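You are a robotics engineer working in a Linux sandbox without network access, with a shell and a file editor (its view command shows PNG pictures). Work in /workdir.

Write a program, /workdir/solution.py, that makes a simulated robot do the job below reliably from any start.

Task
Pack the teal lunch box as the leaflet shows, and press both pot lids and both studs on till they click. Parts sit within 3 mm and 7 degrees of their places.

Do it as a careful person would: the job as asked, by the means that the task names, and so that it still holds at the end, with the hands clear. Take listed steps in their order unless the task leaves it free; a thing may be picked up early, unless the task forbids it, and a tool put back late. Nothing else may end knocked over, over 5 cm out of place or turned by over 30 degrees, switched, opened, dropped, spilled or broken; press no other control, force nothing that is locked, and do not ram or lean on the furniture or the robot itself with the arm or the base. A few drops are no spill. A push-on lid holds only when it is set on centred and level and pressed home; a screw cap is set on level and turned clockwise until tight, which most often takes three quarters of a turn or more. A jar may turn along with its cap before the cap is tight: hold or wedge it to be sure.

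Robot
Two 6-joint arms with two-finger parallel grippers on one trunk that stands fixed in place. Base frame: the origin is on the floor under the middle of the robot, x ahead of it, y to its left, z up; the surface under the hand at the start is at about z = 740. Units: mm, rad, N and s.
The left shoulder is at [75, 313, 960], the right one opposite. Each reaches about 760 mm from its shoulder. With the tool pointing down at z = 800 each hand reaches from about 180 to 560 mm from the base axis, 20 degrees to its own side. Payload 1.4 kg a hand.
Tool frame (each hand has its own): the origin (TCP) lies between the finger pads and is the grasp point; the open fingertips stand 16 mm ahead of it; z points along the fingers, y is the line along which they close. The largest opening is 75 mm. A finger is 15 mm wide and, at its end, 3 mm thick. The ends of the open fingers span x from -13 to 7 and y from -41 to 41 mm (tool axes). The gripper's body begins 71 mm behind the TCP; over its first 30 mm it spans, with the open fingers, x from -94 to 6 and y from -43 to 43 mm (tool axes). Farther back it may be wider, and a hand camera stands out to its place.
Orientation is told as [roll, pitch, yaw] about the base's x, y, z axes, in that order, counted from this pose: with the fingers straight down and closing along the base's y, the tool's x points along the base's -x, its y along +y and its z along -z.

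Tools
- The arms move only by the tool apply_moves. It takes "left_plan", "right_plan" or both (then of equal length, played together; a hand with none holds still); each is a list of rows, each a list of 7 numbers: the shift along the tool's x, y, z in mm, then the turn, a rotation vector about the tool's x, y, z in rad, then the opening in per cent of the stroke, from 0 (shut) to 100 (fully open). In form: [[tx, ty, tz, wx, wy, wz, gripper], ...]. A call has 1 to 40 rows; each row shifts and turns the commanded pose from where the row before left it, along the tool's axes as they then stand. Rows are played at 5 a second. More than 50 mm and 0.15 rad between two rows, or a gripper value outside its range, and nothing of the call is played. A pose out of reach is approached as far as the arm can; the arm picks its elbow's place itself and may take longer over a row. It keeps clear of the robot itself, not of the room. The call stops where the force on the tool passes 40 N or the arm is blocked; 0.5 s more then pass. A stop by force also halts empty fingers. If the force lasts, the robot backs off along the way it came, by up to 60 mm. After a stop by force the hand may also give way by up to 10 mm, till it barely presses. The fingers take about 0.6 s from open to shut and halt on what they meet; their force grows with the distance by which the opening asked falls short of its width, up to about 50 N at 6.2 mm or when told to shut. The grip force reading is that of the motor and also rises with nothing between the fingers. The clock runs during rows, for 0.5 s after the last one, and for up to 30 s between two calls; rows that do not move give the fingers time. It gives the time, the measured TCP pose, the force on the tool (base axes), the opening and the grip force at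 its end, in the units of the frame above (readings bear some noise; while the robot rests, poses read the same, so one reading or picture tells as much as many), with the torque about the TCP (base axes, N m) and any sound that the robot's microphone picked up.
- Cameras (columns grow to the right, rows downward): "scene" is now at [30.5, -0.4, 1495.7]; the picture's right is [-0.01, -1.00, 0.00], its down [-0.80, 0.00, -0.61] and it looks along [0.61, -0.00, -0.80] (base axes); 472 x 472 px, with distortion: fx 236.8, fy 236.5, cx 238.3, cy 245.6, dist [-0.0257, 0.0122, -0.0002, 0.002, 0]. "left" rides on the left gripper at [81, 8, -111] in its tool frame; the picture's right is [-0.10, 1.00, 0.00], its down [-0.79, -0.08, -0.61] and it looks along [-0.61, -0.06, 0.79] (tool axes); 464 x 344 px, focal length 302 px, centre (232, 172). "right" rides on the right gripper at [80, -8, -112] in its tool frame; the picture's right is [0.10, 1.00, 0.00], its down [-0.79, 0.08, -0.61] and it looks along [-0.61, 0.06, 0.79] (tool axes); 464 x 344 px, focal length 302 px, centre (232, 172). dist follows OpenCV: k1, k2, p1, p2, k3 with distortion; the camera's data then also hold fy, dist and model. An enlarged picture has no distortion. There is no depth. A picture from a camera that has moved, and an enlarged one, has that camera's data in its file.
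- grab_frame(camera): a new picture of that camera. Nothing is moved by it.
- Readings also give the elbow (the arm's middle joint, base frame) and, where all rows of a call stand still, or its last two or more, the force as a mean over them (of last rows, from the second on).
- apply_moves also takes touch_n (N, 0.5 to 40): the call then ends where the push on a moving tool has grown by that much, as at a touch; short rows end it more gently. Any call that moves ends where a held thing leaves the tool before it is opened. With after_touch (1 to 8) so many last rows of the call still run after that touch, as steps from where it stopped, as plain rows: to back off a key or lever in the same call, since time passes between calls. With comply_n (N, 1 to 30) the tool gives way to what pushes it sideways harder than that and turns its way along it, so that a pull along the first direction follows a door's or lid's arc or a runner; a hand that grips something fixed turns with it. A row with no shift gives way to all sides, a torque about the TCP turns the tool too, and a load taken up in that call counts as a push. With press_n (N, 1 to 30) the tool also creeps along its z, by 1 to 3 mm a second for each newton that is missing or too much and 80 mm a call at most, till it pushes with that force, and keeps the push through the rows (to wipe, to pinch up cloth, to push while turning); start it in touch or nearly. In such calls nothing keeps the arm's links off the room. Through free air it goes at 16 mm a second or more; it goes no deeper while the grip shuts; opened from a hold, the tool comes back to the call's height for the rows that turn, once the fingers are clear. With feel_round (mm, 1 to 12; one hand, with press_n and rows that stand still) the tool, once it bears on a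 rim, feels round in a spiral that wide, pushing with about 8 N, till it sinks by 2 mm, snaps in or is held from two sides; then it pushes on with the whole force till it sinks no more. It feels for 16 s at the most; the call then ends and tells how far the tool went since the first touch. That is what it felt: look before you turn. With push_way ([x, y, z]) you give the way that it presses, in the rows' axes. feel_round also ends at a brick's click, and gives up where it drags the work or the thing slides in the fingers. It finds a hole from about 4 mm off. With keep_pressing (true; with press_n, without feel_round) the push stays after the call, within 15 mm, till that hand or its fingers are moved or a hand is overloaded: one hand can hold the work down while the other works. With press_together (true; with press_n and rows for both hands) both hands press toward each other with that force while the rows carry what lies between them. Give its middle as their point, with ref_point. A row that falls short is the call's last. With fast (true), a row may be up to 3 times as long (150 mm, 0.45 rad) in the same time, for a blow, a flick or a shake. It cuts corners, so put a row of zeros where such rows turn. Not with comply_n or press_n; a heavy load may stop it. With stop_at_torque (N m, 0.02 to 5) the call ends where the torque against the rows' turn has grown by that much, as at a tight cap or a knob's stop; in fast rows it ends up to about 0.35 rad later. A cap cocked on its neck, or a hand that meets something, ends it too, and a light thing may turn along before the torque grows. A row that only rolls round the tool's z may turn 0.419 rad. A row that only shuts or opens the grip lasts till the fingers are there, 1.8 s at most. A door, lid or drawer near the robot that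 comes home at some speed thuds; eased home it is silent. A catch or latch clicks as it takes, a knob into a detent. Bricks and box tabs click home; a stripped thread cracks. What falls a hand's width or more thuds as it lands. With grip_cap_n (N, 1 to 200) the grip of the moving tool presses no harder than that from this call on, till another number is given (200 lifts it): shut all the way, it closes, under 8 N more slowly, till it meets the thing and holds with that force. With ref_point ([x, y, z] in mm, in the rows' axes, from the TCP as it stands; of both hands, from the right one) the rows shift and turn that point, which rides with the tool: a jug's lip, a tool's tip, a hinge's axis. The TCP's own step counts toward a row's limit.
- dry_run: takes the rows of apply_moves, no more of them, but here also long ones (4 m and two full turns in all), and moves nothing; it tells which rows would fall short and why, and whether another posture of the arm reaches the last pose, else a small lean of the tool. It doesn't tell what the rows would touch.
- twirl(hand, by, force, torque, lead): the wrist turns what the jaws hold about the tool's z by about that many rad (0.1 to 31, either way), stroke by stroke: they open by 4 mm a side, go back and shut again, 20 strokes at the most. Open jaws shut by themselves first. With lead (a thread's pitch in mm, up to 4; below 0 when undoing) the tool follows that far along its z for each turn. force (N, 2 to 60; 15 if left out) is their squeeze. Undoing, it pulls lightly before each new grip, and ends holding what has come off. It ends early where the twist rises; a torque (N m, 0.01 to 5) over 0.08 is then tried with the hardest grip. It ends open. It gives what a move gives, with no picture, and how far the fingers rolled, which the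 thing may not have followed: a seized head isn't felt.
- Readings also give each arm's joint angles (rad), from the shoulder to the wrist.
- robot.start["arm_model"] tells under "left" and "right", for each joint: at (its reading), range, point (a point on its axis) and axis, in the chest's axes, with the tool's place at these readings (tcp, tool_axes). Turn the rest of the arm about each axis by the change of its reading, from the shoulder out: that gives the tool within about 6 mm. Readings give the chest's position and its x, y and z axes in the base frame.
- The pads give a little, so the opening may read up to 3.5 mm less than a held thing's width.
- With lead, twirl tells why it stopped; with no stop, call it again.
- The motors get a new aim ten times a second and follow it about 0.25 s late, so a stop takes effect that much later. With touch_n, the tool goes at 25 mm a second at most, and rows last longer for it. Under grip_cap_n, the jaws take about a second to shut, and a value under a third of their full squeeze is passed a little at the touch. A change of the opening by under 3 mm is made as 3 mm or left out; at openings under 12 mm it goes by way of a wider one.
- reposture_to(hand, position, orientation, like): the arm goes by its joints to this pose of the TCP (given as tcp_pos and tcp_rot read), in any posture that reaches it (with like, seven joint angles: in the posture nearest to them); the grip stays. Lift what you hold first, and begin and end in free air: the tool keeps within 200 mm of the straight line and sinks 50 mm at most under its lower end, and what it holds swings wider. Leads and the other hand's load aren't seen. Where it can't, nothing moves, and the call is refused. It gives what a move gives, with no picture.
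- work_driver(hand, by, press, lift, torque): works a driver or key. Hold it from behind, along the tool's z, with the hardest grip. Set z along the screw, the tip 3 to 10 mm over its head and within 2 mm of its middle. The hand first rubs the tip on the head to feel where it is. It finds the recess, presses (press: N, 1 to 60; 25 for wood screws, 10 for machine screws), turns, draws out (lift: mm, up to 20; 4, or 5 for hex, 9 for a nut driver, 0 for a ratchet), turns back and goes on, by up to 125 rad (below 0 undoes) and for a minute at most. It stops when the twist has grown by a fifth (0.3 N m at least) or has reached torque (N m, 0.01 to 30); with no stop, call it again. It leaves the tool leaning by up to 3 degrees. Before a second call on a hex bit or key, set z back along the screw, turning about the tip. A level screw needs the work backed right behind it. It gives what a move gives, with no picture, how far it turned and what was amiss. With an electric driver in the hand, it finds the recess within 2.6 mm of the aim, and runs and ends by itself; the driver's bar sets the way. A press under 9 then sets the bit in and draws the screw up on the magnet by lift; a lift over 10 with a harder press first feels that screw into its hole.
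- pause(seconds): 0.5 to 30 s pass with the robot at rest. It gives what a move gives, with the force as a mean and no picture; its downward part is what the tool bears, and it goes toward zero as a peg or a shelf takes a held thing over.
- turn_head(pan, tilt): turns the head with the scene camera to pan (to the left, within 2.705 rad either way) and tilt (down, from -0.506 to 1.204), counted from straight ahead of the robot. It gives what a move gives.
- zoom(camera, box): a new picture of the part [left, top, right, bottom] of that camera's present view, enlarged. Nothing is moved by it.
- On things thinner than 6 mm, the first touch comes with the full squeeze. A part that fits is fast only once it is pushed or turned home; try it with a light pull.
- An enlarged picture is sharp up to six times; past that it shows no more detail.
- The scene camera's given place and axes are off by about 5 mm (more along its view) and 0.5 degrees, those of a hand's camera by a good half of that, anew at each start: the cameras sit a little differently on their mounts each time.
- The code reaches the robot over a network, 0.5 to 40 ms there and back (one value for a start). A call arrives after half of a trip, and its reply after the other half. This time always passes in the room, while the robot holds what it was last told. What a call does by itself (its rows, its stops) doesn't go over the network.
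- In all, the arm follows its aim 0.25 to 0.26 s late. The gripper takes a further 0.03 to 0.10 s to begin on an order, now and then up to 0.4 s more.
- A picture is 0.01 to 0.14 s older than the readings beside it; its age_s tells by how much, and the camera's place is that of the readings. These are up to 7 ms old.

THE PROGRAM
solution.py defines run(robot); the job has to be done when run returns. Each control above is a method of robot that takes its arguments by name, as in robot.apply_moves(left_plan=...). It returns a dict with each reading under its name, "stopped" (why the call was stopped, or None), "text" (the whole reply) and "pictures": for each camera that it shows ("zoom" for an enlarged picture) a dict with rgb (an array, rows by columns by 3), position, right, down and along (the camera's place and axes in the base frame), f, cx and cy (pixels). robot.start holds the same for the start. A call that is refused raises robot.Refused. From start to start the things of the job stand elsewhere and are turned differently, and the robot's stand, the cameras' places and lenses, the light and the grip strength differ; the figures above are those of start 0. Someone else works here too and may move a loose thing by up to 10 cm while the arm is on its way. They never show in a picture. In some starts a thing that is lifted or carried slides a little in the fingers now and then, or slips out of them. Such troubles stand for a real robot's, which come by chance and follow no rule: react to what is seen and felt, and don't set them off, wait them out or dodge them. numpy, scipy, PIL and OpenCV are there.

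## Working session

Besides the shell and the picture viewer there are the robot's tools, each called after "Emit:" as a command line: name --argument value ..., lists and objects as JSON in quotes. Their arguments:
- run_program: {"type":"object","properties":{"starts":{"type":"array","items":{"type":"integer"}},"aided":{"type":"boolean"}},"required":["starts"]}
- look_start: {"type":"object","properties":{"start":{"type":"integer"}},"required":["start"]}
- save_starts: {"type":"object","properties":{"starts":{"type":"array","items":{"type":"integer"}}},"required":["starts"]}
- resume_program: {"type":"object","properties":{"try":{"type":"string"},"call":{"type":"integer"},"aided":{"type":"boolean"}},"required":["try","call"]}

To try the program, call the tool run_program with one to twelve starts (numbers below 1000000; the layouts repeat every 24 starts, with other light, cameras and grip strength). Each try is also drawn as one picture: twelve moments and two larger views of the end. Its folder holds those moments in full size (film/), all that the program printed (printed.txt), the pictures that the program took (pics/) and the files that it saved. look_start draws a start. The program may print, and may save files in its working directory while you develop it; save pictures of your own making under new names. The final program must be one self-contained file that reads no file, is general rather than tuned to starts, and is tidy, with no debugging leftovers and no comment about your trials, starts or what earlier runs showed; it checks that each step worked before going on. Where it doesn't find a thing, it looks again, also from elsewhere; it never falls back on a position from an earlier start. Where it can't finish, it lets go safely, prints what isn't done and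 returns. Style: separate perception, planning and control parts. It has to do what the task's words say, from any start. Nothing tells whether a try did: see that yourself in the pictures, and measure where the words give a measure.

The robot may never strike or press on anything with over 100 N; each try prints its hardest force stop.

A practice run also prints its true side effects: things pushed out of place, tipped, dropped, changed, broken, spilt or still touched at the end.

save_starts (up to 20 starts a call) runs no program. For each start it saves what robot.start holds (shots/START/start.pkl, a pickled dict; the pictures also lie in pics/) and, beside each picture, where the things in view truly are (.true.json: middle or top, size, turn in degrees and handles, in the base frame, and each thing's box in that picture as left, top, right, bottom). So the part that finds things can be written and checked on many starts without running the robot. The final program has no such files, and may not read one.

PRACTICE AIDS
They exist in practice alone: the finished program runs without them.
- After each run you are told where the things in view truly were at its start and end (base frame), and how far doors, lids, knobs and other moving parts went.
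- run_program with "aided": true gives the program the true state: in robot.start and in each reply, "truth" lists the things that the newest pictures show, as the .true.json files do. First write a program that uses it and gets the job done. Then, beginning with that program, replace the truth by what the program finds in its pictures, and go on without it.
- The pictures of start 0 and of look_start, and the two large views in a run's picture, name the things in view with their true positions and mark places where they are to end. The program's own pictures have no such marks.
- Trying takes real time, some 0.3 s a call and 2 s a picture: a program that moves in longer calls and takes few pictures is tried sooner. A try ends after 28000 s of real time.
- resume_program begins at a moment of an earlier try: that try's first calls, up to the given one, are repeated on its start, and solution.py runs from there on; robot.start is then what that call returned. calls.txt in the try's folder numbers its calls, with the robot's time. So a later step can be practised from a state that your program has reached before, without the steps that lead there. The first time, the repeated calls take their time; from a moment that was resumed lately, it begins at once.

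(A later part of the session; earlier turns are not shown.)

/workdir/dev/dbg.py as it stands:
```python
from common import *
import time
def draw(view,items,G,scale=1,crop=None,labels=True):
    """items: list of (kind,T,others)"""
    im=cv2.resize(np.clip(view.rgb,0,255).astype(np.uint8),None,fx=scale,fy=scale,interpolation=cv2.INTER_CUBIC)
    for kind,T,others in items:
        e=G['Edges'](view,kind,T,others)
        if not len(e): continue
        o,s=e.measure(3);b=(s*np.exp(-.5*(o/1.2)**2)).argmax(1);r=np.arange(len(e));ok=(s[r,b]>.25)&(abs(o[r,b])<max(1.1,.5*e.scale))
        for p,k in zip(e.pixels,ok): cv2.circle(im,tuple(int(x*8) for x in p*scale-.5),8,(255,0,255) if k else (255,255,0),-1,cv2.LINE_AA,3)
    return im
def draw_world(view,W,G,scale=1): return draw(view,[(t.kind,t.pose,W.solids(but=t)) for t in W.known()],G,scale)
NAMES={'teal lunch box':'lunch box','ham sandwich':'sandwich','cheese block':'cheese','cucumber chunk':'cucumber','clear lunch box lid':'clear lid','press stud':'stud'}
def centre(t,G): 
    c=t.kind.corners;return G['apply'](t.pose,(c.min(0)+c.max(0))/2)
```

Emit:
run_program --starts '[130,131,133,134,137,140,141,142]' --aided true

```text
start 130: the program ran to its end; ended at 593 s after 461 calls; force stops 0; side effects: none; picture: runs/040_start130/film.png
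truly, at the start (base frame, mm): teal lunch box middle [515.0, 12.0, 765.0], turned -90.0 degrees; ice pack middle [470.0, 464.0, 775.0], turned 96.0 degrees; divider middle [556.0, 214.0, 775.0], turned -91.0 degrees; divider middle [591.0, 214.0, 775.0], turned -91.0 degrees; divider middle [626.0, 213.0, 775.0], turned -91.0 degrees; ham sandwich middle [398.0, 372.0, 768.0], turned -28.0 degrees; ham sandwich middle [316.0, 131.0, 763.0], turned 165.0 degrees; cheese block middle [346.0, 270.0, 762.0], turned -99.0 degrees; flapjack middle [468.0, 209.0, 771.0], turned -91.0 degrees; cucumber chunk middle [528.0, 436.0, 772.0], turned -102.0 degrees; red pot middle [396.0, 496.0, 761.0], turned 122.0 degrees; clear lunch box lid middle [566.0, -303.0, 778.0], turned -90.0 degrees; red pot lid middle [452.0, -188.0, 756.0], turned -90.0 degrees; yellow pot lid middle [425.0, -347.0, 756.0], turned -35.0 degrees; press stud middle [358.0, -124.0, 750.0], turned -70.0 degrees; press stud middle [458.0, -265.0, 760.0], turned -174.0 degrees
truly, at the end (base frame, mm): teal lunch box middle [516.0, 12.0, 765.0], turned -90.0 degrees; ice pack middle [516.0, 45.0, 769.0], turned 0.0 degrees; divider middle [516.0, 87.0, 769.0], turned -90.0 degrees; divider middle [540.0, 3.0, 769.0], turned -90.0 degrees; divider middle [492.0, 2.0, 769.0], turned -90.0 degrees; ham sandwich middle [479.0, 86.0, 767.0], turned 90.0 degrees; ham sandwich middle [553.0, 87.0, 767.0], turned -90.0 degrees; cheese block middle [468.0, 3.0, 766.0], turned -90.0 degrees; flapjack middle [564.0, 2.0, 765.0], turned -90.0 degrees; cucumber chunk middle [516.0, 2.0, 766.0], turned -41.0 degrees; red pot middle [481.0, -62.0, 765.0], turned 79.0 degrees; yellow pot middle [551.0, -62.0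, 765.0], turned -52.0 degrees; clear lunch box lid middle [516.0, 12.0, 802.0], turned -90.0 degrees; red pot lid middle [481.0, -62.0, 783.0], turned 94.0 degrees; yellow pot lid middle [551.0, -62.0, 783.0], turned -2.0 degrees; press stud middle [516.0, 134.0, 788.0], turned -170.0 degrees

start 131: the program ran to its end; ended at 684 s after 554 calls; force stops 0; side effects: none; picture: runs/040_start131/film.png
truly, at the start (base frame, mm): teal lunch box middle [489.0, 10.0, 765.0], turned -88.0 degrees; ice pack middle [618.0, 387.0, 775.0], turned -90.0 degrees; divider middle [546.0, 215.0, 775.0], turned -90.0 degrees; divider middle [581.0, 215.0, 775.0], turned -90.0 degrees; divider middle [616.0, 215.0, 775.0], turned -90.0 degrees; ham sandwich middle [322.0, 414.0, 763.0], turned 91.0 degrees; ham sandwich middle [389.0, 407.0, 769.0], turned 103.0 degrees; cheese block middle [271.0, 210.0, 762.0], turned -129.0 degrees; flapjack middle [458.0, 207.0, 771.0], turned -90.0 degrees; cucumber chunk middle [519.0, 470.0, 772.0], turned -99.0 degrees; red pot middle [549.0, 392.0, 771.0], turned -69.0 degrees; yellow pot middle [542.0, 293.0, 771.0], turned -90.0 degrees; clear lunch box lid middle [566.0, -303.0, 778.0], turned -90.0 degrees; red pot lid middle [452.0, -188.0, 756.0], turned -90.0 degrees; yellow pot lid middle [267.0, -347.0, 746.0], turned 66.0 degrees; press stud middle [364.0, -435.0, 750.0], turned 2.0 degrees
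truly, at the end (base frame, mm): teal lunch box middle [489.0, 8.0, 765.0], turned -88.0 degrees; ice pack middle [487.0, 40.0, 769.0], turned -178.0 degrees; divider middle [486.0, 83.0, 769.0], turned -88.0 degrees; divider middle [513.0, 0.0, 769.0], turned -88.0 degrees; divider middle [465.0, -2.0, 769.0], turned -87.0 degrees; ham sandwich middle [522.0, 85.0, 767.0], turned 2.0 degrees; ham sandwich middle [449.0, 78.0, 767.0], turned 2.0 degrees; cheese block middle [442.0, -4.0, 766.0], turned 93.0 degrees; flapjack middle [538.0, 0.0, 765.0], turned -87.0 degrees; cucumber chunk middle [490.0, -2.0, 766.0], turned -31.0 degrees; red pot middle [458.0, -68.0, 765.0], turned 121.0 degrees; yellow pot middle [527.0, -64.0, 765.0], turned -51.0 degrees; clear lunch box lid middle [489.0, 8.0, 802.0], turned -88.0 degrees; red pot lid middle [458.0, -68.0, 783.0], turned -101.0 degrees; yellow pot lid middle [527.0, -64.0, 783.0], turned -123.0 degrees; press stud middle [494.0, -114.0, 788.0], turned -100.0 degrees

start 133: the program ran to its end; ended at 630 s after 498 calls; force stops 0; side effects: none; picture: runs/040_start133/film.png
truly, at the start (base frame, mm): teal lunch box middle [462.0, 57.0, 765.0], turned -92.0 degrees; ice pack middle [461.0, 513.0, 775.0], turned -120.0 degrees; divider middle [496.0, 265.0, 775.0], turned -90.0 degrees; divider middle [531.0, 265.0, 775.0], turned -90.0 degrees; divider middle [566.0, 265.0, 775.0], turned -90.0 degrees; ham sandwich middle [217.0, 398.0, 763.0], turned -5.0 degrees; ham sandwich middle [266.0, 211.0, 763.0], turned -169.0 degrees; cheese block middle [318.0, 127.0, 762.0], turned -31.0 degrees; flapjack middle [408.0, 257.0, 771.0], turned -90.0 degrees; cucumber chunk middle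 [640.0, 394.0, 762.0], turned 116.0 degrees; red pot middle [347.0, 560.0, 761.0], turned -168.0 degrees; yellow pot middle [492.0, 343.0, 771.0], turned -90.0 degrees; clear lunch box lid middle [516.0, -253.0, 778.0], turned -90.0 degrees; red pot lid middle [402.0, -138.0, 756.0], turned -90.0 degrees; yellow pot lid middle [211.0, -138.0, 746.0], turned 20.0 degrees; press stud middle [294.0, -156.0, 750.0], turned -172.0 degrees
truly, at the end (base frame, mm): teal lunch box middle [462.0, 56.0, 765.0], turned -92.0 degrees; ice pack middle [464.0, 89.0, 769.0], turned 178.0 degrees; divider middle [465.0, 131.0, 769.0], turned -92.0 degrees; divider middle [486.0, 46.0, 769.0], turned -92.0 degrees; divider middle [438.0, 48.0, 769.0], turned -92.0 degrees; ham sandwich middle [429.0, 133.0, 767.0], turned 87.0 degrees; ham sandwich middle [502.0, 131.0, 767.0], turned -92.0 degrees; cheese block middle [413.0, 49.0, 766.0], turned -92.0 degrees; flapjack middle [510.0, 45.0, 765.0], turned -93.0 degrees; cucumber chunk middle [462.0, 47.0, 766.0], turned 136.0 degrees; red pot middle [425.0, -18.0, 765.0], turned -53.0 degrees; yellow pot middle [494.0, -19.0, 765.0], turned -59.0 degrees; clear lunch box lid middle [462.0, 56.0, 802.0], turned -92.0 degrees; red pot lid middle [425.0, -18.0, 783.0], turned 136.0 degrees; yellow pot lid middle [494.0, -19.0, 783.0], turned -71.0 degrees; press stud middle [467.0, 178.0, 788.0], turned 68.0 degrees

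start 134: the program ran to its end; ended at 1257 s after 497 calls; force stops 1, the hardest at 45 N; side effects: none; picture: runs/040_start134/film.png
truly, at the start (base frame, mm): teal lunch box middle [515.0, 12.0, 765.0], turned -90.0 degrees; ice pack middle [690.0, 380.0, 765.0], turned 85.0 degrees; divider middle [546.0, 215.0, 775.0], turned -90.0 degrees; divider middle [581.0, 215.0, 775.0], turned -90.0 degrees; divider middle [616.0, 215.0, 775.0], turned -90.0 degrees; ham sandwich middle [263.0, 62.0, 763.0], turned -173.0 degrees; ham sandwich middle [418.0, 389.0, 773.0], turned 108.0 degrees; cheese block middle [540.0, 510.0, 762.0], turned -81.0 degrees; flapjack middle [458.0, 207.0, 771.0], turned -90.0 degrees; cucumber chunk middle [361.0, 177.0, 762.0], turned 19.0 degrees; red pot middle [560.0, 404.0, 771.0], turned 148.0 degrees; yellow pot middle [542.0, 293.0, 771.0], turned -90.0 degrees; clear lunch box lid middle [566.0, -303.0, 778.0], turned -90.0 degrees; red pot lid middle [452.0, -188.0, 756.0], turned -90.0 degrees; yellow pot lid middle [444.0, -300.0, 756.0], turned -90.0 degrees; press stud middle [325.0, -484.0, 750.0], turned -85.0 degrees
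truly, at the end (base frame, mm): teal lunch box middle [516.0, 13.0, 765.0], turned -90.0 degrees; ice pack middle [521.0, 45.0, 784.0], turned 180.0 degrees; divider middle [516.0, 86.0, 769.0], turned -90.0 degrees; divider middle [541.0, 3.0, 769.0], turned -90.0 degrees; divider middle [493.0, 4.0, 769.0], turned -90.0 degrees; ham sandwich middle [554.0, 89.0, 767.0], turned -90.0 degrees; ham sandwich middle [410.0, 388.0, 772.0], turned 106.0 degrees; cheese block middle [540.0, 510.0, 762.0], turned -81.0 degrees; flapjack middle [471.0, 269.0, 771.0], turned -89.0 degrees; cucumber chunk middle [361.0, 177.0, 762.0], turned 19.0 degrees; red pot middle [560.0, 404.0, 771.0], turned 148.0 degrees; yellow pot middle [542.0, 293.0, 771.0], turned -90.0 degrees; clear lunch box lid middle [566.0, -303.0, 778.0], turned -90.0 degrees; red pot lid middle [452.0, -188.0, 756.0], turned -90.0 degrees; yellow pot lid middle [444.0, -300.0, 756.0], turned -90.0 degrees; press stud middle [325.0, -484.0, 750.0], turned -85.0 degrees
Trying again: the ice pack is not seen in the fingers
Trying again: the ice pack is not seen in the fingers
Trying again: the left arm was stopped: stopped in row 1 (left hand): the force on the tool passed its limit at 45 N (the readings are from after the stop); the commanded pose is now the measured one
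Trying again: the lunch box is not where it was
Trying again: the sandwich cannot be taken where it lies
Not done: KeyboardInterrupt('time cap')

start 137: the program ran to its end; ended at 770 s after 537 calls; force stops 0; side effects: none; picture: runs/040_start137/film.png
truly, at the start (base frame, mm): teal lunch box middle [465.0, -38.0, 765.0], turned -90.0 degrees; ice pack middle [568.0, 337.0, 775.0], turned -90.0 degrees; divider middle [496.0, 165.0, 775.0], turned -90.0 degrees; divider middle [531.0, 165.0, 775.0], turned -90.0 degrees; divider middle [566.0, 165.0, 775.0], turned -90.0 degrees; ham sandwich middle [432.0, 378.0, 773.0], turned 87.0 degrees; ham sandwich middle [218.0, -12.0, 763.0], turned -153.0 degrees; cheese block middle [233.0, 312.0, 762.0], turned 58.0 degrees; flapjack middle [408.0, 157.0, 771.0], turned -90.0 degrees; cucumber chunk middle [513.0, 459.0, 762.0], turned -14.0 degrees; red pot middle [330.0, 177.0, 761.0], turned -60.0 degrees; yellow pot middle [492.0, 243.0, 771.0], turned -90.0 degrees; clear lunch box lid middle [516.0, -353.0, 778.0], turned -90.0 degrees; red pot lid middle [402.0, -238.0, 756.0], turned -90.0 degrees; yellow pot lid middle [240.0, -211.0, 746.0], turned 105.0 degrees; press stud middle [333.0, -521.0, 750.0], turned -25.0 degrees
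truly, at the end (base frame, mm): teal lunch box middle [466.0, -35.0, 765.0], turned -90.0 degrees; ice pack middle [466.0, -3.0, 769.0], turned 180.0 degrees; divider middle [466.0, 40.0, 769.0], turned -90.0 degrees; divider middle [491.0, -44.0, 769.0], turned -90.0 degrees; divider middle [443.0, -43.0, 769.0], turned -90.0 degrees; ham sandwich middle [503.0, 40.0, 767.0], turned 0.0 degrees; ham sandwich middle [429.0, 41.0, 767.0], turned -90.0 degrees; cheese block middle [419.0, -45.0, 766.0], turned -90.0 degrees; flapjack middle [515.0, -45.0, 765.0], turned -90.0 degrees; cucumber chunk middle [466.0, -43.0, 766.0], turned 62.0 degrees; red pot middle [431.0, -110.0, 765.0], turned 0.0 degrees; yellow pot middle [500.0, -109.0, 765.0], turned 133.0 degrees; clear lunch box lid middle [466.0, -35.0, 802.0], turned -90.0 degrees; red pot lid middle [431.0, -110.0, 783.0], turned -58.0 degrees; yellow pot lid middle [500.0, -109.0, 783.0], turned 163.0 degrees; press stud middle [466.0, 87.0, 788.0], turned -170.0 degrees
Trying again: the lunch box is not where it was

start 140: the program ran to its end; ended at 747 s after 565 calls; force stops 0; side effects: none; picture: runs/040_start140/film.png
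truly, at the start (base frame, mm): teal lunch box middle [515.0, 62.0, 765.0], turned -90.0 degrees; ice pack middle [693.0, 426.0, 747.0], turned -76.0 degrees; divider middle [561.0, 265.0, 775.0], turned -87.0 degrees; divider middle [596.0, 267.0, 775.0], turned -87.0 degrees; divider middle [631.0, 269.0, 775.0], turned -87.0 degrees; ham sandwich middle [394.0, 300.0, 768.0], turned -110.0 degrees; ham sandwich middle [290.0, 134.0, 763.0], turned 141.0 degrees; cheese block middle [323.0, 517.0, 762.0], turned 166.0 degrees; flapjack middle [474.0, 252.0, 771.0], turned -87.0 degrees; cucumber chunk middle [305.0, 311.0, 762.0], turned 19.0 degrees; red pot middle [476.0, 513.0, 771.0], turned 83.0 degrees; yellow pot middle [552.0, 343.0, 771.0], turned -87.0 degrees; clear lunch box lid middle [566.0, -253.0, 778.0], turned -90.0 degrees; red pot lid middle [452.0, -138.0, 756.0], turned -90.0 degrees; yellow pot lid middle [298.0, -281.0, 746.0], turned -82.0 degrees; press stud middle [376.0, -65.0, 750.0], turned 171.0 degrees
truly, at the end (base frame, mm): teal lunch box middle [516.0, 63.0, 765.0], turned -90.0 degrees; ice pack middle [515.0, 95.0, 769.0], turned 0.0 degrees; divider middle [516.0, 137.0, 769.0], turned -90.0 degrees; divider middle [539.0, 54.0, 769.0], turned -90.0 degrees; divider middle [492.0, 54.0, 769.0], turned -90.0 degrees; ham sandwich middle [480.0, 137.0, 767.0], turned -180.0 degrees; ham sandwich middle [552.0, 135.0, 767.0], turned 180.0 degrees; cheese block middle [468.0, 53.0, 766.0], turned 90.0 degrees; flapjack middle [564.0, 54.0, 765.0], turned -90.0 degrees; cucumber chunk middle [515.0, 54.0, 766.0], turned -83.0 degrees; red pot middle [481.0, -12.0, 765.0], turned -9.0 degrees; yellow pot middle [551.0,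 -12.0, 765.0], turned -60.0 degrees; clear lunch box lid middle [515.0, 63.0, 802.0], turned -90.0 degrees; red pot lid middle [481.0, -12.0, 783.0], turned 89.0 degrees; yellow pot lid middle [551.0, -12.0, 783.0], turned -6.0 degrees; press stud middle [515.0, 185.0, 788.0], turned 45.0 degrees

start 141: the program ran to its end; ended at 663 s after 504 calls; force stops 0; side effects: none; picture: runs/040_start141/film.png
truly, at the start (base frame, mm): teal lunch box middle [510.0, 12.0, 765.0], turned -91.0 degrees; ice pack middle [644.0, 468.0, 775.0], turned -47.0 degrees; divider middle [546.0, 215.0, 775.0], turned -90.0 degrees; divider middle [581.0, 215.0, 775.0], turned -90.0 degrees; divider middle [616.0, 215.0, 775.0], turned -90.0 degrees; ham sandwich middle [273.0, 210.0, 763.0], turned -3.0 degrees; ham sandwich middle [360.0, 153.0, 763.0], turned 114.0 degrees; cheese block middle [292.0, 309.0, 762.0], turned 110.0 degrees; flapjack middle [458.0, 207.0, 771.0], turned -90.0 degrees; cucumber chunk middle [684.0, 280.0, 757.0], turned 95.0 degrees; red pot middle [402.0, 447.0, 768.0], turned 103.0 degrees; yellow pot middle [542.0, 293.0, 771.0], turned -90.0 degrees; clear lunch box lid middle [567.0, -305.0, 778.0], turned -90.0 degrees; red pot lid middle [452.0, -190.0, 756.0], turned -90.0 degrees; yellow pot lid middle [429.0, -331.0, 756.0], turned -81.0 degrees; press stud middle [483.0, -477.0, 750.0], turned 4.0 degrees
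truly, at the end (base frame, mm): teal lunch box middle [510.0, 13.0, 765.0], turned -91.0 degrees; ice pack middle [511.0, 45.0, 769.0], turned -1.0 degrees; divider middle [511.0, 87.0, 769.0], turned -91.0 degrees; divider middle [534.0, 3.0, 769.0], turned -91.0 degrees; divider middle [486.0, 4.0, 769.0], turned -91.0 degrees; ham sandwich middle [547.0, 87.0, 767.0], turned 88.0 degrees; ham sandwich middle [473.0, 87.0, 767.0], turned 89.0 degrees; cheese block middle [461.0, 4.0, 766.0], turned 89.0 degrees; flapjack middle [558.0, 3.0, 765.0], turned -90.0 degrees; cucumber chunk middle [509.0, 3.0, 766.0], turned 29.0 degrees; red pot middle [473.0, -60.0, 765.0], turned -78.0 degrees; yellow pot middle [544.0, -63.0, 765.0], turned 131.0 degrees; clear lunch box lid middle [510.0, 12.0, 802.0], turned -91.0 degrees; red pot lid middle [473.0, -60.0, 783.0], turned -163.0 degrees; yellow pot lid middle [544.0, -63.0, 783.0], turned -157.0 degrees; press stud middle [508.0, -109.0, 788.0], turned 166.0 degrees

start 142: the program ran to its end; ended at 658 s after 529 calls; force stops 0; side effects: none; picture: runs/040_start142/film.png
truly, at the start (base frame, mm): teal lunch box middle [520.0, 109.0, 765.0], turned -89.0 degrees; ice pack middle [304.0, 520.0, 765.0], turned 75.0 degrees; divider middle [546.0, 315.0, 775.0], turned -90.0 degrees; divider middle [581.0, 315.0, 775.0], turned -90.0 degrees; divider middle [616.0, 315.0, 775.0], turned -90.0 degrees; ham sandwich middle [465.0, 595.0, 771.0], turned -27.0 degrees; ham sandwich middle [301.0, 140.0, 763.0], turned -112.0 degrees; cheese block middle [458.0, 381.0, 772.0], turned -90.0 degrees; flapjack middle [458.0, 307.0, 771.0], turned -90.0 degrees; cucumber chunk middle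 [285.0, 232.0, 762.0], turned -41.0 degrees; red pot middle [542.0, 475.0, 771.0], turned -90.0 degrees; yellow pot middle [542.0, 393.0, 771.0], turned -90.0 degrees; clear lunch box lid middle [566.0, -203.0, 778.0], turned -90.0 degrees; red pot lid middle [452.0, -88.0, 756.0], turned -90.0 degrees; yellow pot lid middle [440.0, -330.0, 756.0], turned -109.0 degrees; press stud middle [462.0, -227.0, 760.0], turned -177.0 degrees
truly, at the end (base frame, mm): teal lunch box middle [520.0, 111.0, 765.0], turned -89.0 degrees; ice pack middle [519.0, 142.0, 769.0], turned 1.0 degrees; divider middle [518.0, 184.0, 769.0], turned -89.0 degrees; divider middle [544.0, 102.0, 769.0], turned -89.0 degrees; divider middle [496.0, 101.0, 769.0], turned -89.0 degrees; ham sandwich middle [481.0, 185.0, 767.0], turned -179.0 degrees; ham sandwich middle [554.0, 185.0, 767.0], turned -178.0 degrees; cheese block middle [472.0, 100.0, 766.0], turned -88.0 degrees; flapjack middle [569.0, 103.0, 765.0], turned -88.0 degrees; cucumber chunk middle [520.0, 100.0, 766.0], turned 70.0 degrees; red pot middle [487.0, 35.0, 765.0], turned 161.0 degrees; yellow pot middle [557.0, 36.0, 765.0], turned -81.0 degrees; clear lunch box lid middle [520.0, 111.0, 802.0], turned -89.0 degrees; red pot lid middle [487.0, 35.0, 783.0], turned 64.0 degrees; yellow pot lid middle [557.0, 36.0, 783.0], turned -103.0 degrees; press stud middle [523.0, -11.0, 788.0], turned -180.0 degrees
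```

```bash
cd /workdir; awk '/^== 3 /{p=1} p' runs/040_start134/trace.txt | sed 's/{search[^}]*}//g' | cut -c1-260 | head -130
```

```text
== 3 ice pack @217 t=430.8
  take icepac left at [689. 384. 765.] w15 lean37 skew24/0 cost10.0 
  look#219 l cam0.0/0.0 fooboa:25n64 icepac:40n47
   search [('icepac', None)]
  look#221 l cam0.5/0.2 fooboa:55 redpot:67d3
   search [('icepac', array([687., 384., 765.]))]
== 3 ice pack @221 t=443.8
  take icepac left at [687. 384. 765.] w15 lean15 skew-24/0 cost10.6 VIA
  look#223 l cam0.0/0.0 fooboa:32n79 icepac:46n74
   #227 459.3s {'grip_cap_n': 40.0} w 14.3 g 36.4 F [-1.0, 0.0, 0.6]  
  look#232 l held[False 0/5 [0. 0. 0. 0. 0. 0.]] cam0.0/0.0 fooboa:32n102 redpot:31n33 ERR[0.9 3.8 3. ] tilt 23/23
  TROUBLE the ice pack is not seen in the fingers
  look#234 l held[False 1/0 [0. 0. 0. 0. 0. 0.]] cam0.0/0.0 fooboa:31n99 redpot:36n36 ERR[0.7 3.9 2.9] tilt 23/23
  stopover [290. 305. 765.] 
  look#236 l held[True 43/47 [-0.   0.   0.   0.  -0.1  0.2]] cam0.5/0.4 cuc:68 ERR[-3.9  0.2  1.6] tilt 0/1
  look#243 l cam0.9/0.1 icepac:54d3 fooboa:86
   search [('icepac', array([289., 300., 766.]))]
  survey#246 cam0.0/0.0 lunbox:83 fooboa:84d2 lidboa:78d2 clelid:89 icepac:56d2 redpot:77d3 yelpot:65 redpotlid:92 yelpotlid:92 fla:82 cuc:83 san1:73 che:92 stu0:93 stu1:92
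   search [('san0', None)]
   lost: ['san0'] 33.9s
  RECOVERED icepac [291. 299. 767.] 16 ERR[-1.4 -6.9  1.7] tilt 16/0 
== 3 ice pack @253 t=481.8
  take icepac left at [291. 299. 767.] w15 lean16 skew0/0 cost5.8 VIA
  look#255 l cam0.9/0.3 icepac:29n60 fooboa:58 cuc:58
   settle x4 miss 1.0/1.5
   #262 522.4s {'grip_cap_n': 40.0} w 14.0 g 40.2 F [0.7, 0.4, -0.5]  
  look#266 l held[True 45/47 [-0.  -0.  -0.  -0.   0.1 -0.1]] cam0.7/0.1 fooboa:24n21 cuc:63d2 ERR[-2.5 -0.4  1.1] tilt 16/16
  stopover [290. 295. 765.] 
  look#268 l held[True 35/45 [ 0.  -0.  -0.  -0.1 -0.  -0. ]] cam0.6/0.2 fooboa:89 ERR[-1.5 -1.2 -0.1] tilt 0/0
  look#274 l cam0.3/0.2 icepac:46n61 fooboa:36n31 cuc:54
   search [('icepac', array([291., 295., 765.]))]
== 3 ice pack @274 t=536.4
  take icepac left at [291. 295. 765.] w15 lean15 skew0/0 cost1.7 
  look#276 l cam0.2/0.1 icepac:35n56 cuc:77 fooboa:62
   #279 547.5s {'grip_cap_n': 40.0} w 14.0 g 39.9 F [-0.4, 0.2, -0.2]  
  look#283 l held[False 32/38 [0. 0. 0. 0. 0. 0.]] cam0.2/0.1 fooboa:84 ERR[-0.8 -0.9 -0.1] tilt 0/1
  TROUBLE the ice pack is not seen in the fingers
  look#285 l held[True 44/48 [-0.2 -0.   0.   0.  -0.   0. ]] cam0.0/0.0 fooboa:82 ERR[-0.6 -0.7 -0. ] tilt 0/1
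  survey#288 cam0.1/0.0 lunbox:83 fooboa:84d2 lidboa:78 clelid:89 redpot:76 yelpot:69 redpotlid:92 yelpotlid:91 fla:82 cuc:83 san1:73 che:88 stu0:93 stu1:90
   search [('san0', None)]
   lost: ['san0'] 32.7s
  RECOVERED icepac held 
== 3 ice pack @295 t=554.9
  look#297 l held[True 51/53 [-0.2  0.1 -0.2 -0.2 -0.  -0. ]] cam1.1/0.2 lunbox:75 fooboa:40n57 lidboa:72 ERR[-2.1 -0.1 -0.7] tilt 0/0
  look#301 l held[True 79 [-0.5  0.9 -0.7 -2.3 -0.2  0.3]] cam0.2/0.1 lunbox:73 fooboa:34n58 lidboa:83 ERR[-0.7  1.  -0.3] tilt 2/0
   settle x3 miss 1.1/1.5
   insert 30>32.0(1.2,0.6)F0 26>29.0(1.1,0.7)F0 22>24.8(-0.2,0.7)F1 18>20.9(-0.2,0.3)F-1 14>17.2(-0.5,-0.1)F0 10>12.9(-0.8,-0.1)F0 6>8.8(-0.1,0.7)F-2 2>5.7(-0.2,0.7)F0 -2>3.4(-0.6,-0.7)F3 -> True
  look#317 l cam0.4/0.2 lunbox:54 icepac:1n28
   search [('icepac', None)]
  look#319 l cam0.9/0.1 lunbox:63 fooboa:66 stu1:86
   search [('icepac', None)]
== 3 ice pack @319 t=613.9
  survey#321 cam0.0/0.0 lunbox:76 fooboa:84 lidboa:78 clelid:90 redpot:78 yelpot:67 redpotlid:93 yelpotlid:91 fla:81 cuc:82 san1:73 che:86 stu0:93 stu1:91
   search [('icepac', array([511.,  48., 769.])), ('san0', None)]
   lost: ['san0'] 34.3s
  take icepac left at [511.  48. 769.] w15 lean15 skew0/0 cost2.1 
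  look#330 l cam0.4/0.2 lunbox:70 icepac:43n54 fooboa:36n56 lidboa:83
   settle x3 miss 1.4/1.5
   #336 665.6s {'grip_cap_n': 40.0} w 14.0 g 40.6 F [-8.0, 3.9, 2.7]  
  look#340 l held[True 52/50 [-0.2 -0.  -0.2 -0.1 -0.1 -0.2]] cam1.1/0.1 lunbox:59 fooboa:42n58 lidboa:83 ERR[-2.5  1.3 -1. ] tilt 0/1
  look#342 l held[True 52/55 [-0.2 -0.  -0.2 -0.  -0.1 -0. ]] cam0.2/0.1 lunbox:61 fooboa:41n57 lidboa:78 ERR[-1.6  0.4 -0.4] tilt 0/1
  look#345 l held[True 48/50 [-0. -0. -0.  0.  0.  0.]] cam0.6/0.1 lunbox:57 fooboa:53d3 lidboa:82 ERR[-0.7  1.1 -0.2] tilt 0/1
   insert 30>31.2(1.6,-0.1)F-1 26>28.5(1.9,-0.3)F2 22>25.8(2.8,-0.0)F4 18>23.6(2.4,0.1)F4 X 28>29.5(1.1,1.1)F-1
  look#352 l held[True 36/37 [-0.1  0.  -0.  -0.  -0.1  0.1]] cam0.2/0.1 lunbox:54 fooboa:50 lidboa:85 ERR[-1.7 -0.4 -1.1] tilt 0/3
   insert 20>24.0(3.1,0.1)F5 16>20.4(2.7,0.4)F2 12>17.1(1.7,0.9)F6 8>14.3(1.0,1.0)F6 X -> False
  look#358 l held[True 50/54 [-0.2 -0.  -0.  -0.  -0.4  0.8]] cam0.3/0.0 lunbox:59 fooboa:49n56 lidboa:83 ERR[-4.9  0.6 -1.9] tilt 1/10
   settle x4 miss 1.0/1.5
   insert 32>32.9(-0.9,0.3)F1 28>29.6(-0.7,-0.3)F-0 24>24.3(-1.1,0.1)F-0 20>20.1(-1.8,-0.5)F-1 9>13.5(-2.1,-0.1)F5 5>10.0(-3.0,0.4)F5 1>8.9(-3.1,0.7)F13 -> True
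  look#373 l cam0.5/0.1 lunbox:59 icepac:0n28
   search [('icepac', None)]
  look#375 l cam1.2/0.2 lunbox:53 fooboa:67d3 stu1:88
   search [('icepac', array([517.,  39., 769.]))]
  sits False [ 8.9  4.7  0.1  2.6  2.  -4.9]
== 3 ice pack @375 t=707.2
  take icepac left at [517.  39. 769.] w15 lean18 skew0/0 cost2.2 
  look#377 l cam1.0/0.3 lunbox:55 icepac:48n54 fooboa:39n48 lidboa:73
   #380 721.3s {} w 25.8 g 0.0 F [-3.8, 0.6, 14.5] STOP stopped in row 1 (left hand): the force on the tool passed its limit at 45 N (the readings are from after the stop); the commanded pose is now the measured one 
  TROUBLE the left arm was stopped: stopped in row 1 (left hand): the force on the tool passed its limit at 45 N (the readings are from after the stop); the commanded pose is now the measured one
  survey#384 cam0.0/0.0 lunbox:72 fooboa:84 lidboa:78d3 clelid:89 icepac:16n32 redpot:77 yelpot:66 redpotlid:92 yelpotlid:91 fla:80 cuc:83 san1:75 che:91 stu0:93 stu1:90
   search [('icepac', array([514.,  48., 769.])), ('san0', None)]
   lost: ['san0'] 36.5s
== 4 sandwich @391 t=727.2
  survey#392 cam0.0/0.0 lunbox:75 fooboa:85 lidboa:78 clelid:89 redpot:77 yelpot:66 redpotlid:93 yelpotlid:91 fla:81 cuc:84 san1:73 che:89 stu0:93 stu1:89
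   search [('san0', None)]
   lost: ['san0'] 32.7s
  take san1 left at [259.  65. 764.] w52 lean14 skew0/0 cost2.7 
  look#401 l cam1.0/0.1 san1:46n148
   search [('san1', None)]
   settle x3 miss 1.0/2.0
   #406 811.9s {'grip_cap_n': 3.5} w 47.1 g 1.8 F [-2.4, 1.1, 0.8]  
  look#410 l held[True 57/60 [ 0.9 -0.1 -1.7 -0.1 -3.3 -0.1]] cam0.0/0.0  ERR[-1.   0.5  2.2] tilt 5/0
  look#412 l held[True 74 [ 0.6  0.1 -1.4  0.3 -0.3  0.3]] cam0.3/0.2 lunbox:39n242 fooboa:74 cuc:59 ERR[-1.  -0.8  3.5] tilt 1/4
  TROUBLE the lunch box is not where it was
  look#414 l held[True 74 [ 0.1 -0.  -0.2  0.2 -0.1  0.1]] cam0.1/0.1 lunbox:38n241 fooboa:63 cuc:61 ERR[-1.6 -0.3  3.9] tilt 1/4
  survey#417 cam0.0/0.0 lunbox:75 fooboa:85 lidboa:78 clelid:89 redpot:77 yelpot:67 redpotlid:93 yelpotlid:91 fla:82 cuc:84 che:90 stu0:93 stu1:90
   search [('san0', None)]
   lost: ['san0'] 25.7s
  RECOVERED san1 held 
== 4 sandwich @424 t=825.0
  look#426 l held[True 73 [-0.   0.  -0.1 -0.  -0.   0. ]] cam0.1/0.1 lunbox:38n246 fooboa:50d2 cuc:61 ERR[-1.1  0.3  3.6] tilt 0/5
  look#429 l held[True 68/66 [-0.5 -0.   0.2 -0.   0.4 -0.1]] cam0.8/0.3 lunbox:40n292 fooboa:56d2 ERR[-1.3  1.1  2.7] tilt 0/5
   place
  look#431 l cam0.0/0.0 lunbox:36n344 ERR[-1.5  0.1  3. ] tilt 1/1
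  look#433 l cam0.0/0.0 lunbox:33n338 ERR[-1.   0.3  2.4] tilt 1/1
  look#435 l cam0.0/0.0 lunbox:36n333 ERR[-1.2 -0.2  3.3] tilt 1/1
  look#437 l cam0.0/0.0 lunbox:33n333 ERR[-1.2 -0.8  3.3] tilt 1/0
  look#439 l cam0.0/0.0 lunbox:35n319 ERR[-1.3 -0.6  2.8] tilt 0/0
   -> True lag [-0.2  1.   2.7]
  inspect#443 cam0.0/0.0 lunbox:72 stu1:93 san1:61d2 ERR[-0.1  0.6  0.2] tilt 1/0
  sits False [-2.2  0.9  0.1  1.3 -0.5  0.1]
== 4 sandwich @443 t=873.3
  take san1 left at [550.  92. 767.] w52 lean39 skew0/0 cost4.9 
  look#445 l cam1.3/0.5 lunbox:43n156 fooboa:54d2 san1:38n81
   search [('san1', None)]
  look#447 l cam1.3/0.4 lunbox:48n320 fooboa:53d5
   search [('san1', None)]
== 4 sandwich @447 t=899.9
  survey#449 cam0.0/0.0 lunbox:72 fooboa:84d5 lidboa:78 clelid:87 redpot:78 yelpot:68 redpotlid:92 yelpotlid:90 fla:82 cuc:83 che:90 stu0:93 stu1:90
   search [('san0', array([550.,  92., 767.])), ('san1', array([405., 391., 773.]))]
   lost: [] 28.1s
  TOW san1 [405. 391. 773.]
  confirm san1 [405. 391. 773.]
  look#458 l cam0.6/0.0 fooboa:90 san1:20n157
   search [('san1', None)]
  REFUTED san1 None
  TROUBLE the sandwich cannot be taken where it lies
  survey#462 cam0.0/0.0 lunbox:76 fooboa:85 lidboa:78 clelid:89 redpot:79 yelpot:69 redpotlid:93 yelpotlid:91 fla:81 cuc:83 san0:82 che:90 stu0:93 stu1:90
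   search [('san1', None)]
   lost: ['san1'] 31.5s
== 4 sandwich @469 t=985.0
```

View /workdir/runs/040_start134/film.png

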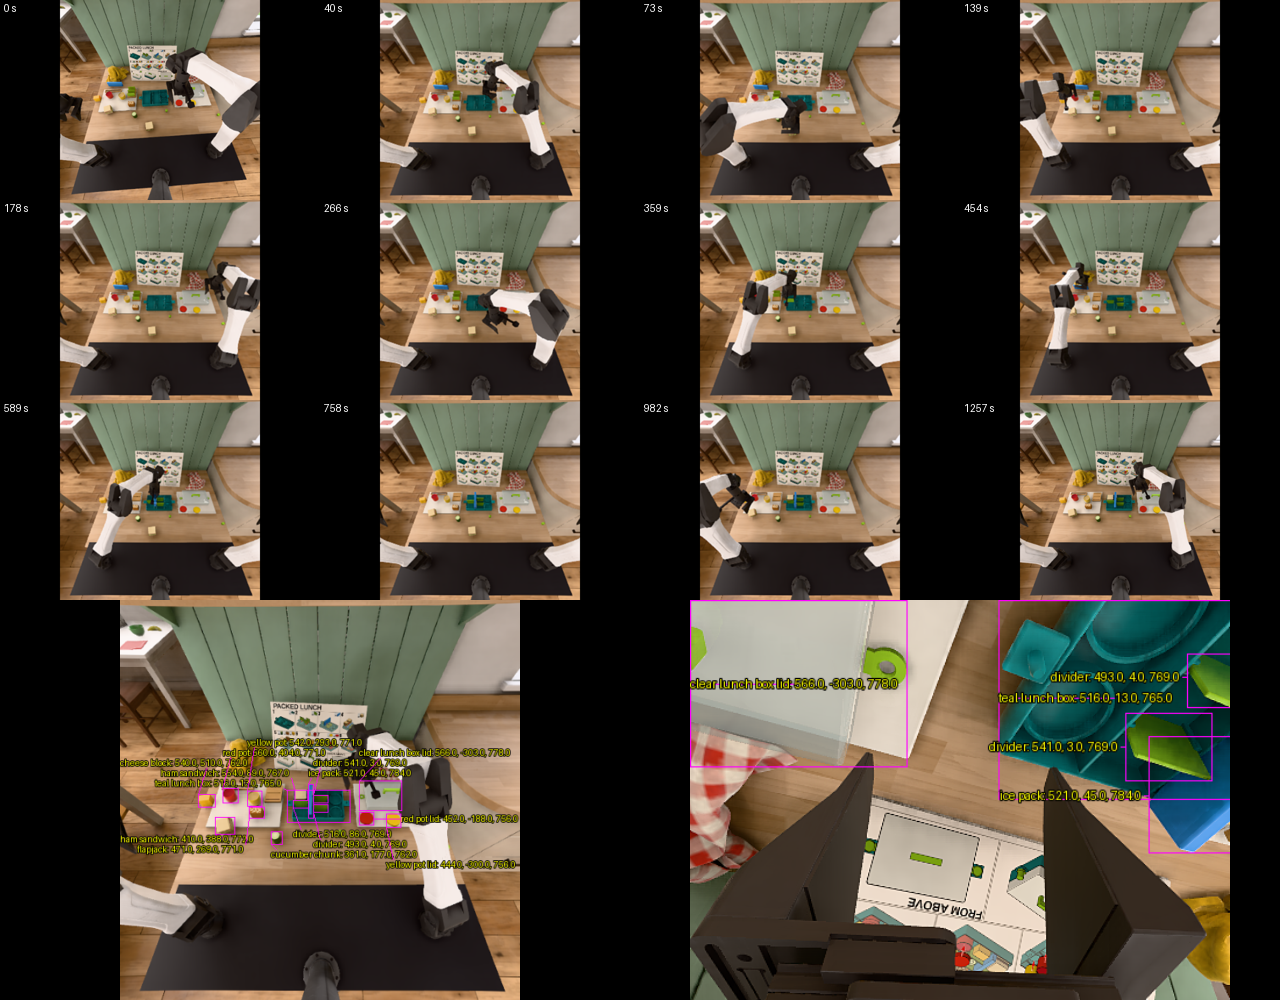

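```bash
cd /workdir/dev; export OMP_NUM_THREADS=1; python3 rp.py 040_start134 232 276 317 401 445 458; sed -n 1,60p ../runs/040_start134/trace.txt | sed 's/{search[^}]*}//g' | cut -c1-240
```

```text
  survey#5
   search [('lunbox', array([512.,  14., 736.]))]
   search [('fooboa', array([526., 329., 737.]))]
   search [('lidboa', array([ 526., -302.,  737.]))] cam3.9/0.1 lunbox:85d2 fooboa:74 lidboa:95
   lost: [] 22.5s
  look#14 r cam5.4/3.7 lunbox:88 lidboa:83
  look#16 r cam2.3/0.6 lunbox:83 fooboa:41n43 fla:71 stu1:92
  look#18 r cam1.1/0.3 lunbox:85 stu1:88
  look#21 l cam7.3/3.3 lunbox:84 fooboa:51 stu1:87
  look#23 l cam0.8/0.3 lunbox:83
  look#25 l cam2.8/0.3 lunbox:83 lidboa:80d2 clelid:74d2 redpotlid:86 fooboa:62d4
  survey#27 cam0.2/0.0 lunbox:85 fooboa:90d4 lidboa:78d2 clelid:87d2 icepac:95 div0:90d3 div1:65 div2:59 redpot:76 yelpot:74d16 redpotlid:92 yelpotlid:91 fla:79 cuc:83 san0:74 san1:71 che:90 stu0:93 stu1:92
   lost: [] 1.0s
  confirm redpot [556. 407. 771.]
  look#36 l cam2.6/0.4 fooboa:49n85 san1:0n37 che:31n38 redpot:58 yelpot:7n59 icepac:56
  confirm yelpot [547. 300. 760.]
  look#38 l cam0.9/0.2 fooboa:55d3 redpot:54 yelpot:23n98 fla:50n67 icepac:56d2 div2:80 div1:78d2 div0:88d2
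   search [('yelpot', None)]
  REFUTED yelpot None
  confirm san0 [259.  65. 763.]
  look#40 l cam0.0/0.0 san0:23n202
   search [('san0', None)]
  REFUTED san0 None
  confirm san1 [414. 392. 773.]
  look#42 l cam1.6/0.4 fooboa:89 san1:25n155 che:41n62
   search [('san1', None)]
  REFUTED san1 None
  survey#44 cam0.0/0.0 lunbox:86 fooboa:84d3 lidboa:78 clelid:87 icepac:95d3 div0:90 div1:81 div2:62 redpot:75 redpotlid:93 yelpotlid:90 fla:81 cuc:83 che:89 stu0:93 stu1:89
   search [('yelpot', None), ('san0', array([414., 392., 773.])), ('san1', array([259.,  65., 763.]))]
   lost: ['yelpot'] 16.7s
  SCOUT ['yelpot']
  look#53 l cam0.1/0.1 fooboa:84
   search [('yelpot', None)]
  look#55 l cam1.6/0.2 fooboa:91d2 san0:35n216 redpot:70
   search [('yelpot', None)]
  look#57 l cam0.7/0.2 fooboa:46n83 redpot:65 che:38n65 icepac:56 div0:67
   search [('yelpot', None)]
  look#59 l cam1.9/0.3 san1:48n186 fooboa:81 cuc:64
   search [('yelpot', None)]
  look#61 l cam1.0/0.1 lunbox:84 fooboa:71d2 cuc:37n86 fla:66
   search [('yelpot', None)]
  look#63 l cam1.5/0.3 lunbox:81 fooboa:73d2 div2:75 div1:85d2 div0:85
   search [('yelpot', None)]
  look#66 r cam0.8/0.3 lidboa:81
   search [('yelpot', None)]
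  look#68 r cam0.5/0.2 lidboa:76 redpotlid:88 yelpotlid:88 stu1:86
   search [('yelpot', None)]
  look#70 r cam1.5/0.3 lunbox:87 lidboa:54 clelid:70
   search [('yelpot', None)]
  look#72 r cam0.9/0.3 lidboa:84 stu0:86
   search [('yelpot', None)]
  look#74 r cam0.5/0.2 lidboa:90 clelid:69 yelpotlid:90 redpotlid:88
   search [('yelpot', None)]
  look#76 r cam0.9/0.1 lidboa:45n59 clelid:89
   search [('yelpot', None)]
  confirm san0 [414. 392. 773.]
  look#79 l cam1.3/0.2 fooboa:73 san0:23n154
   search [('san0', None)]
  REFUTED san0 None
  survey#81 cam0.1/0.0 lunbox:86 fooboa:83d2 lidboa:78 clelid:88 icepac:95 div0:90 div1:63 div2:63 redpot:76 redpotlid:93 yelpotlid:91 fla:82 cuc:84 san1:71 che:90 stu0:93 stu1:91
```

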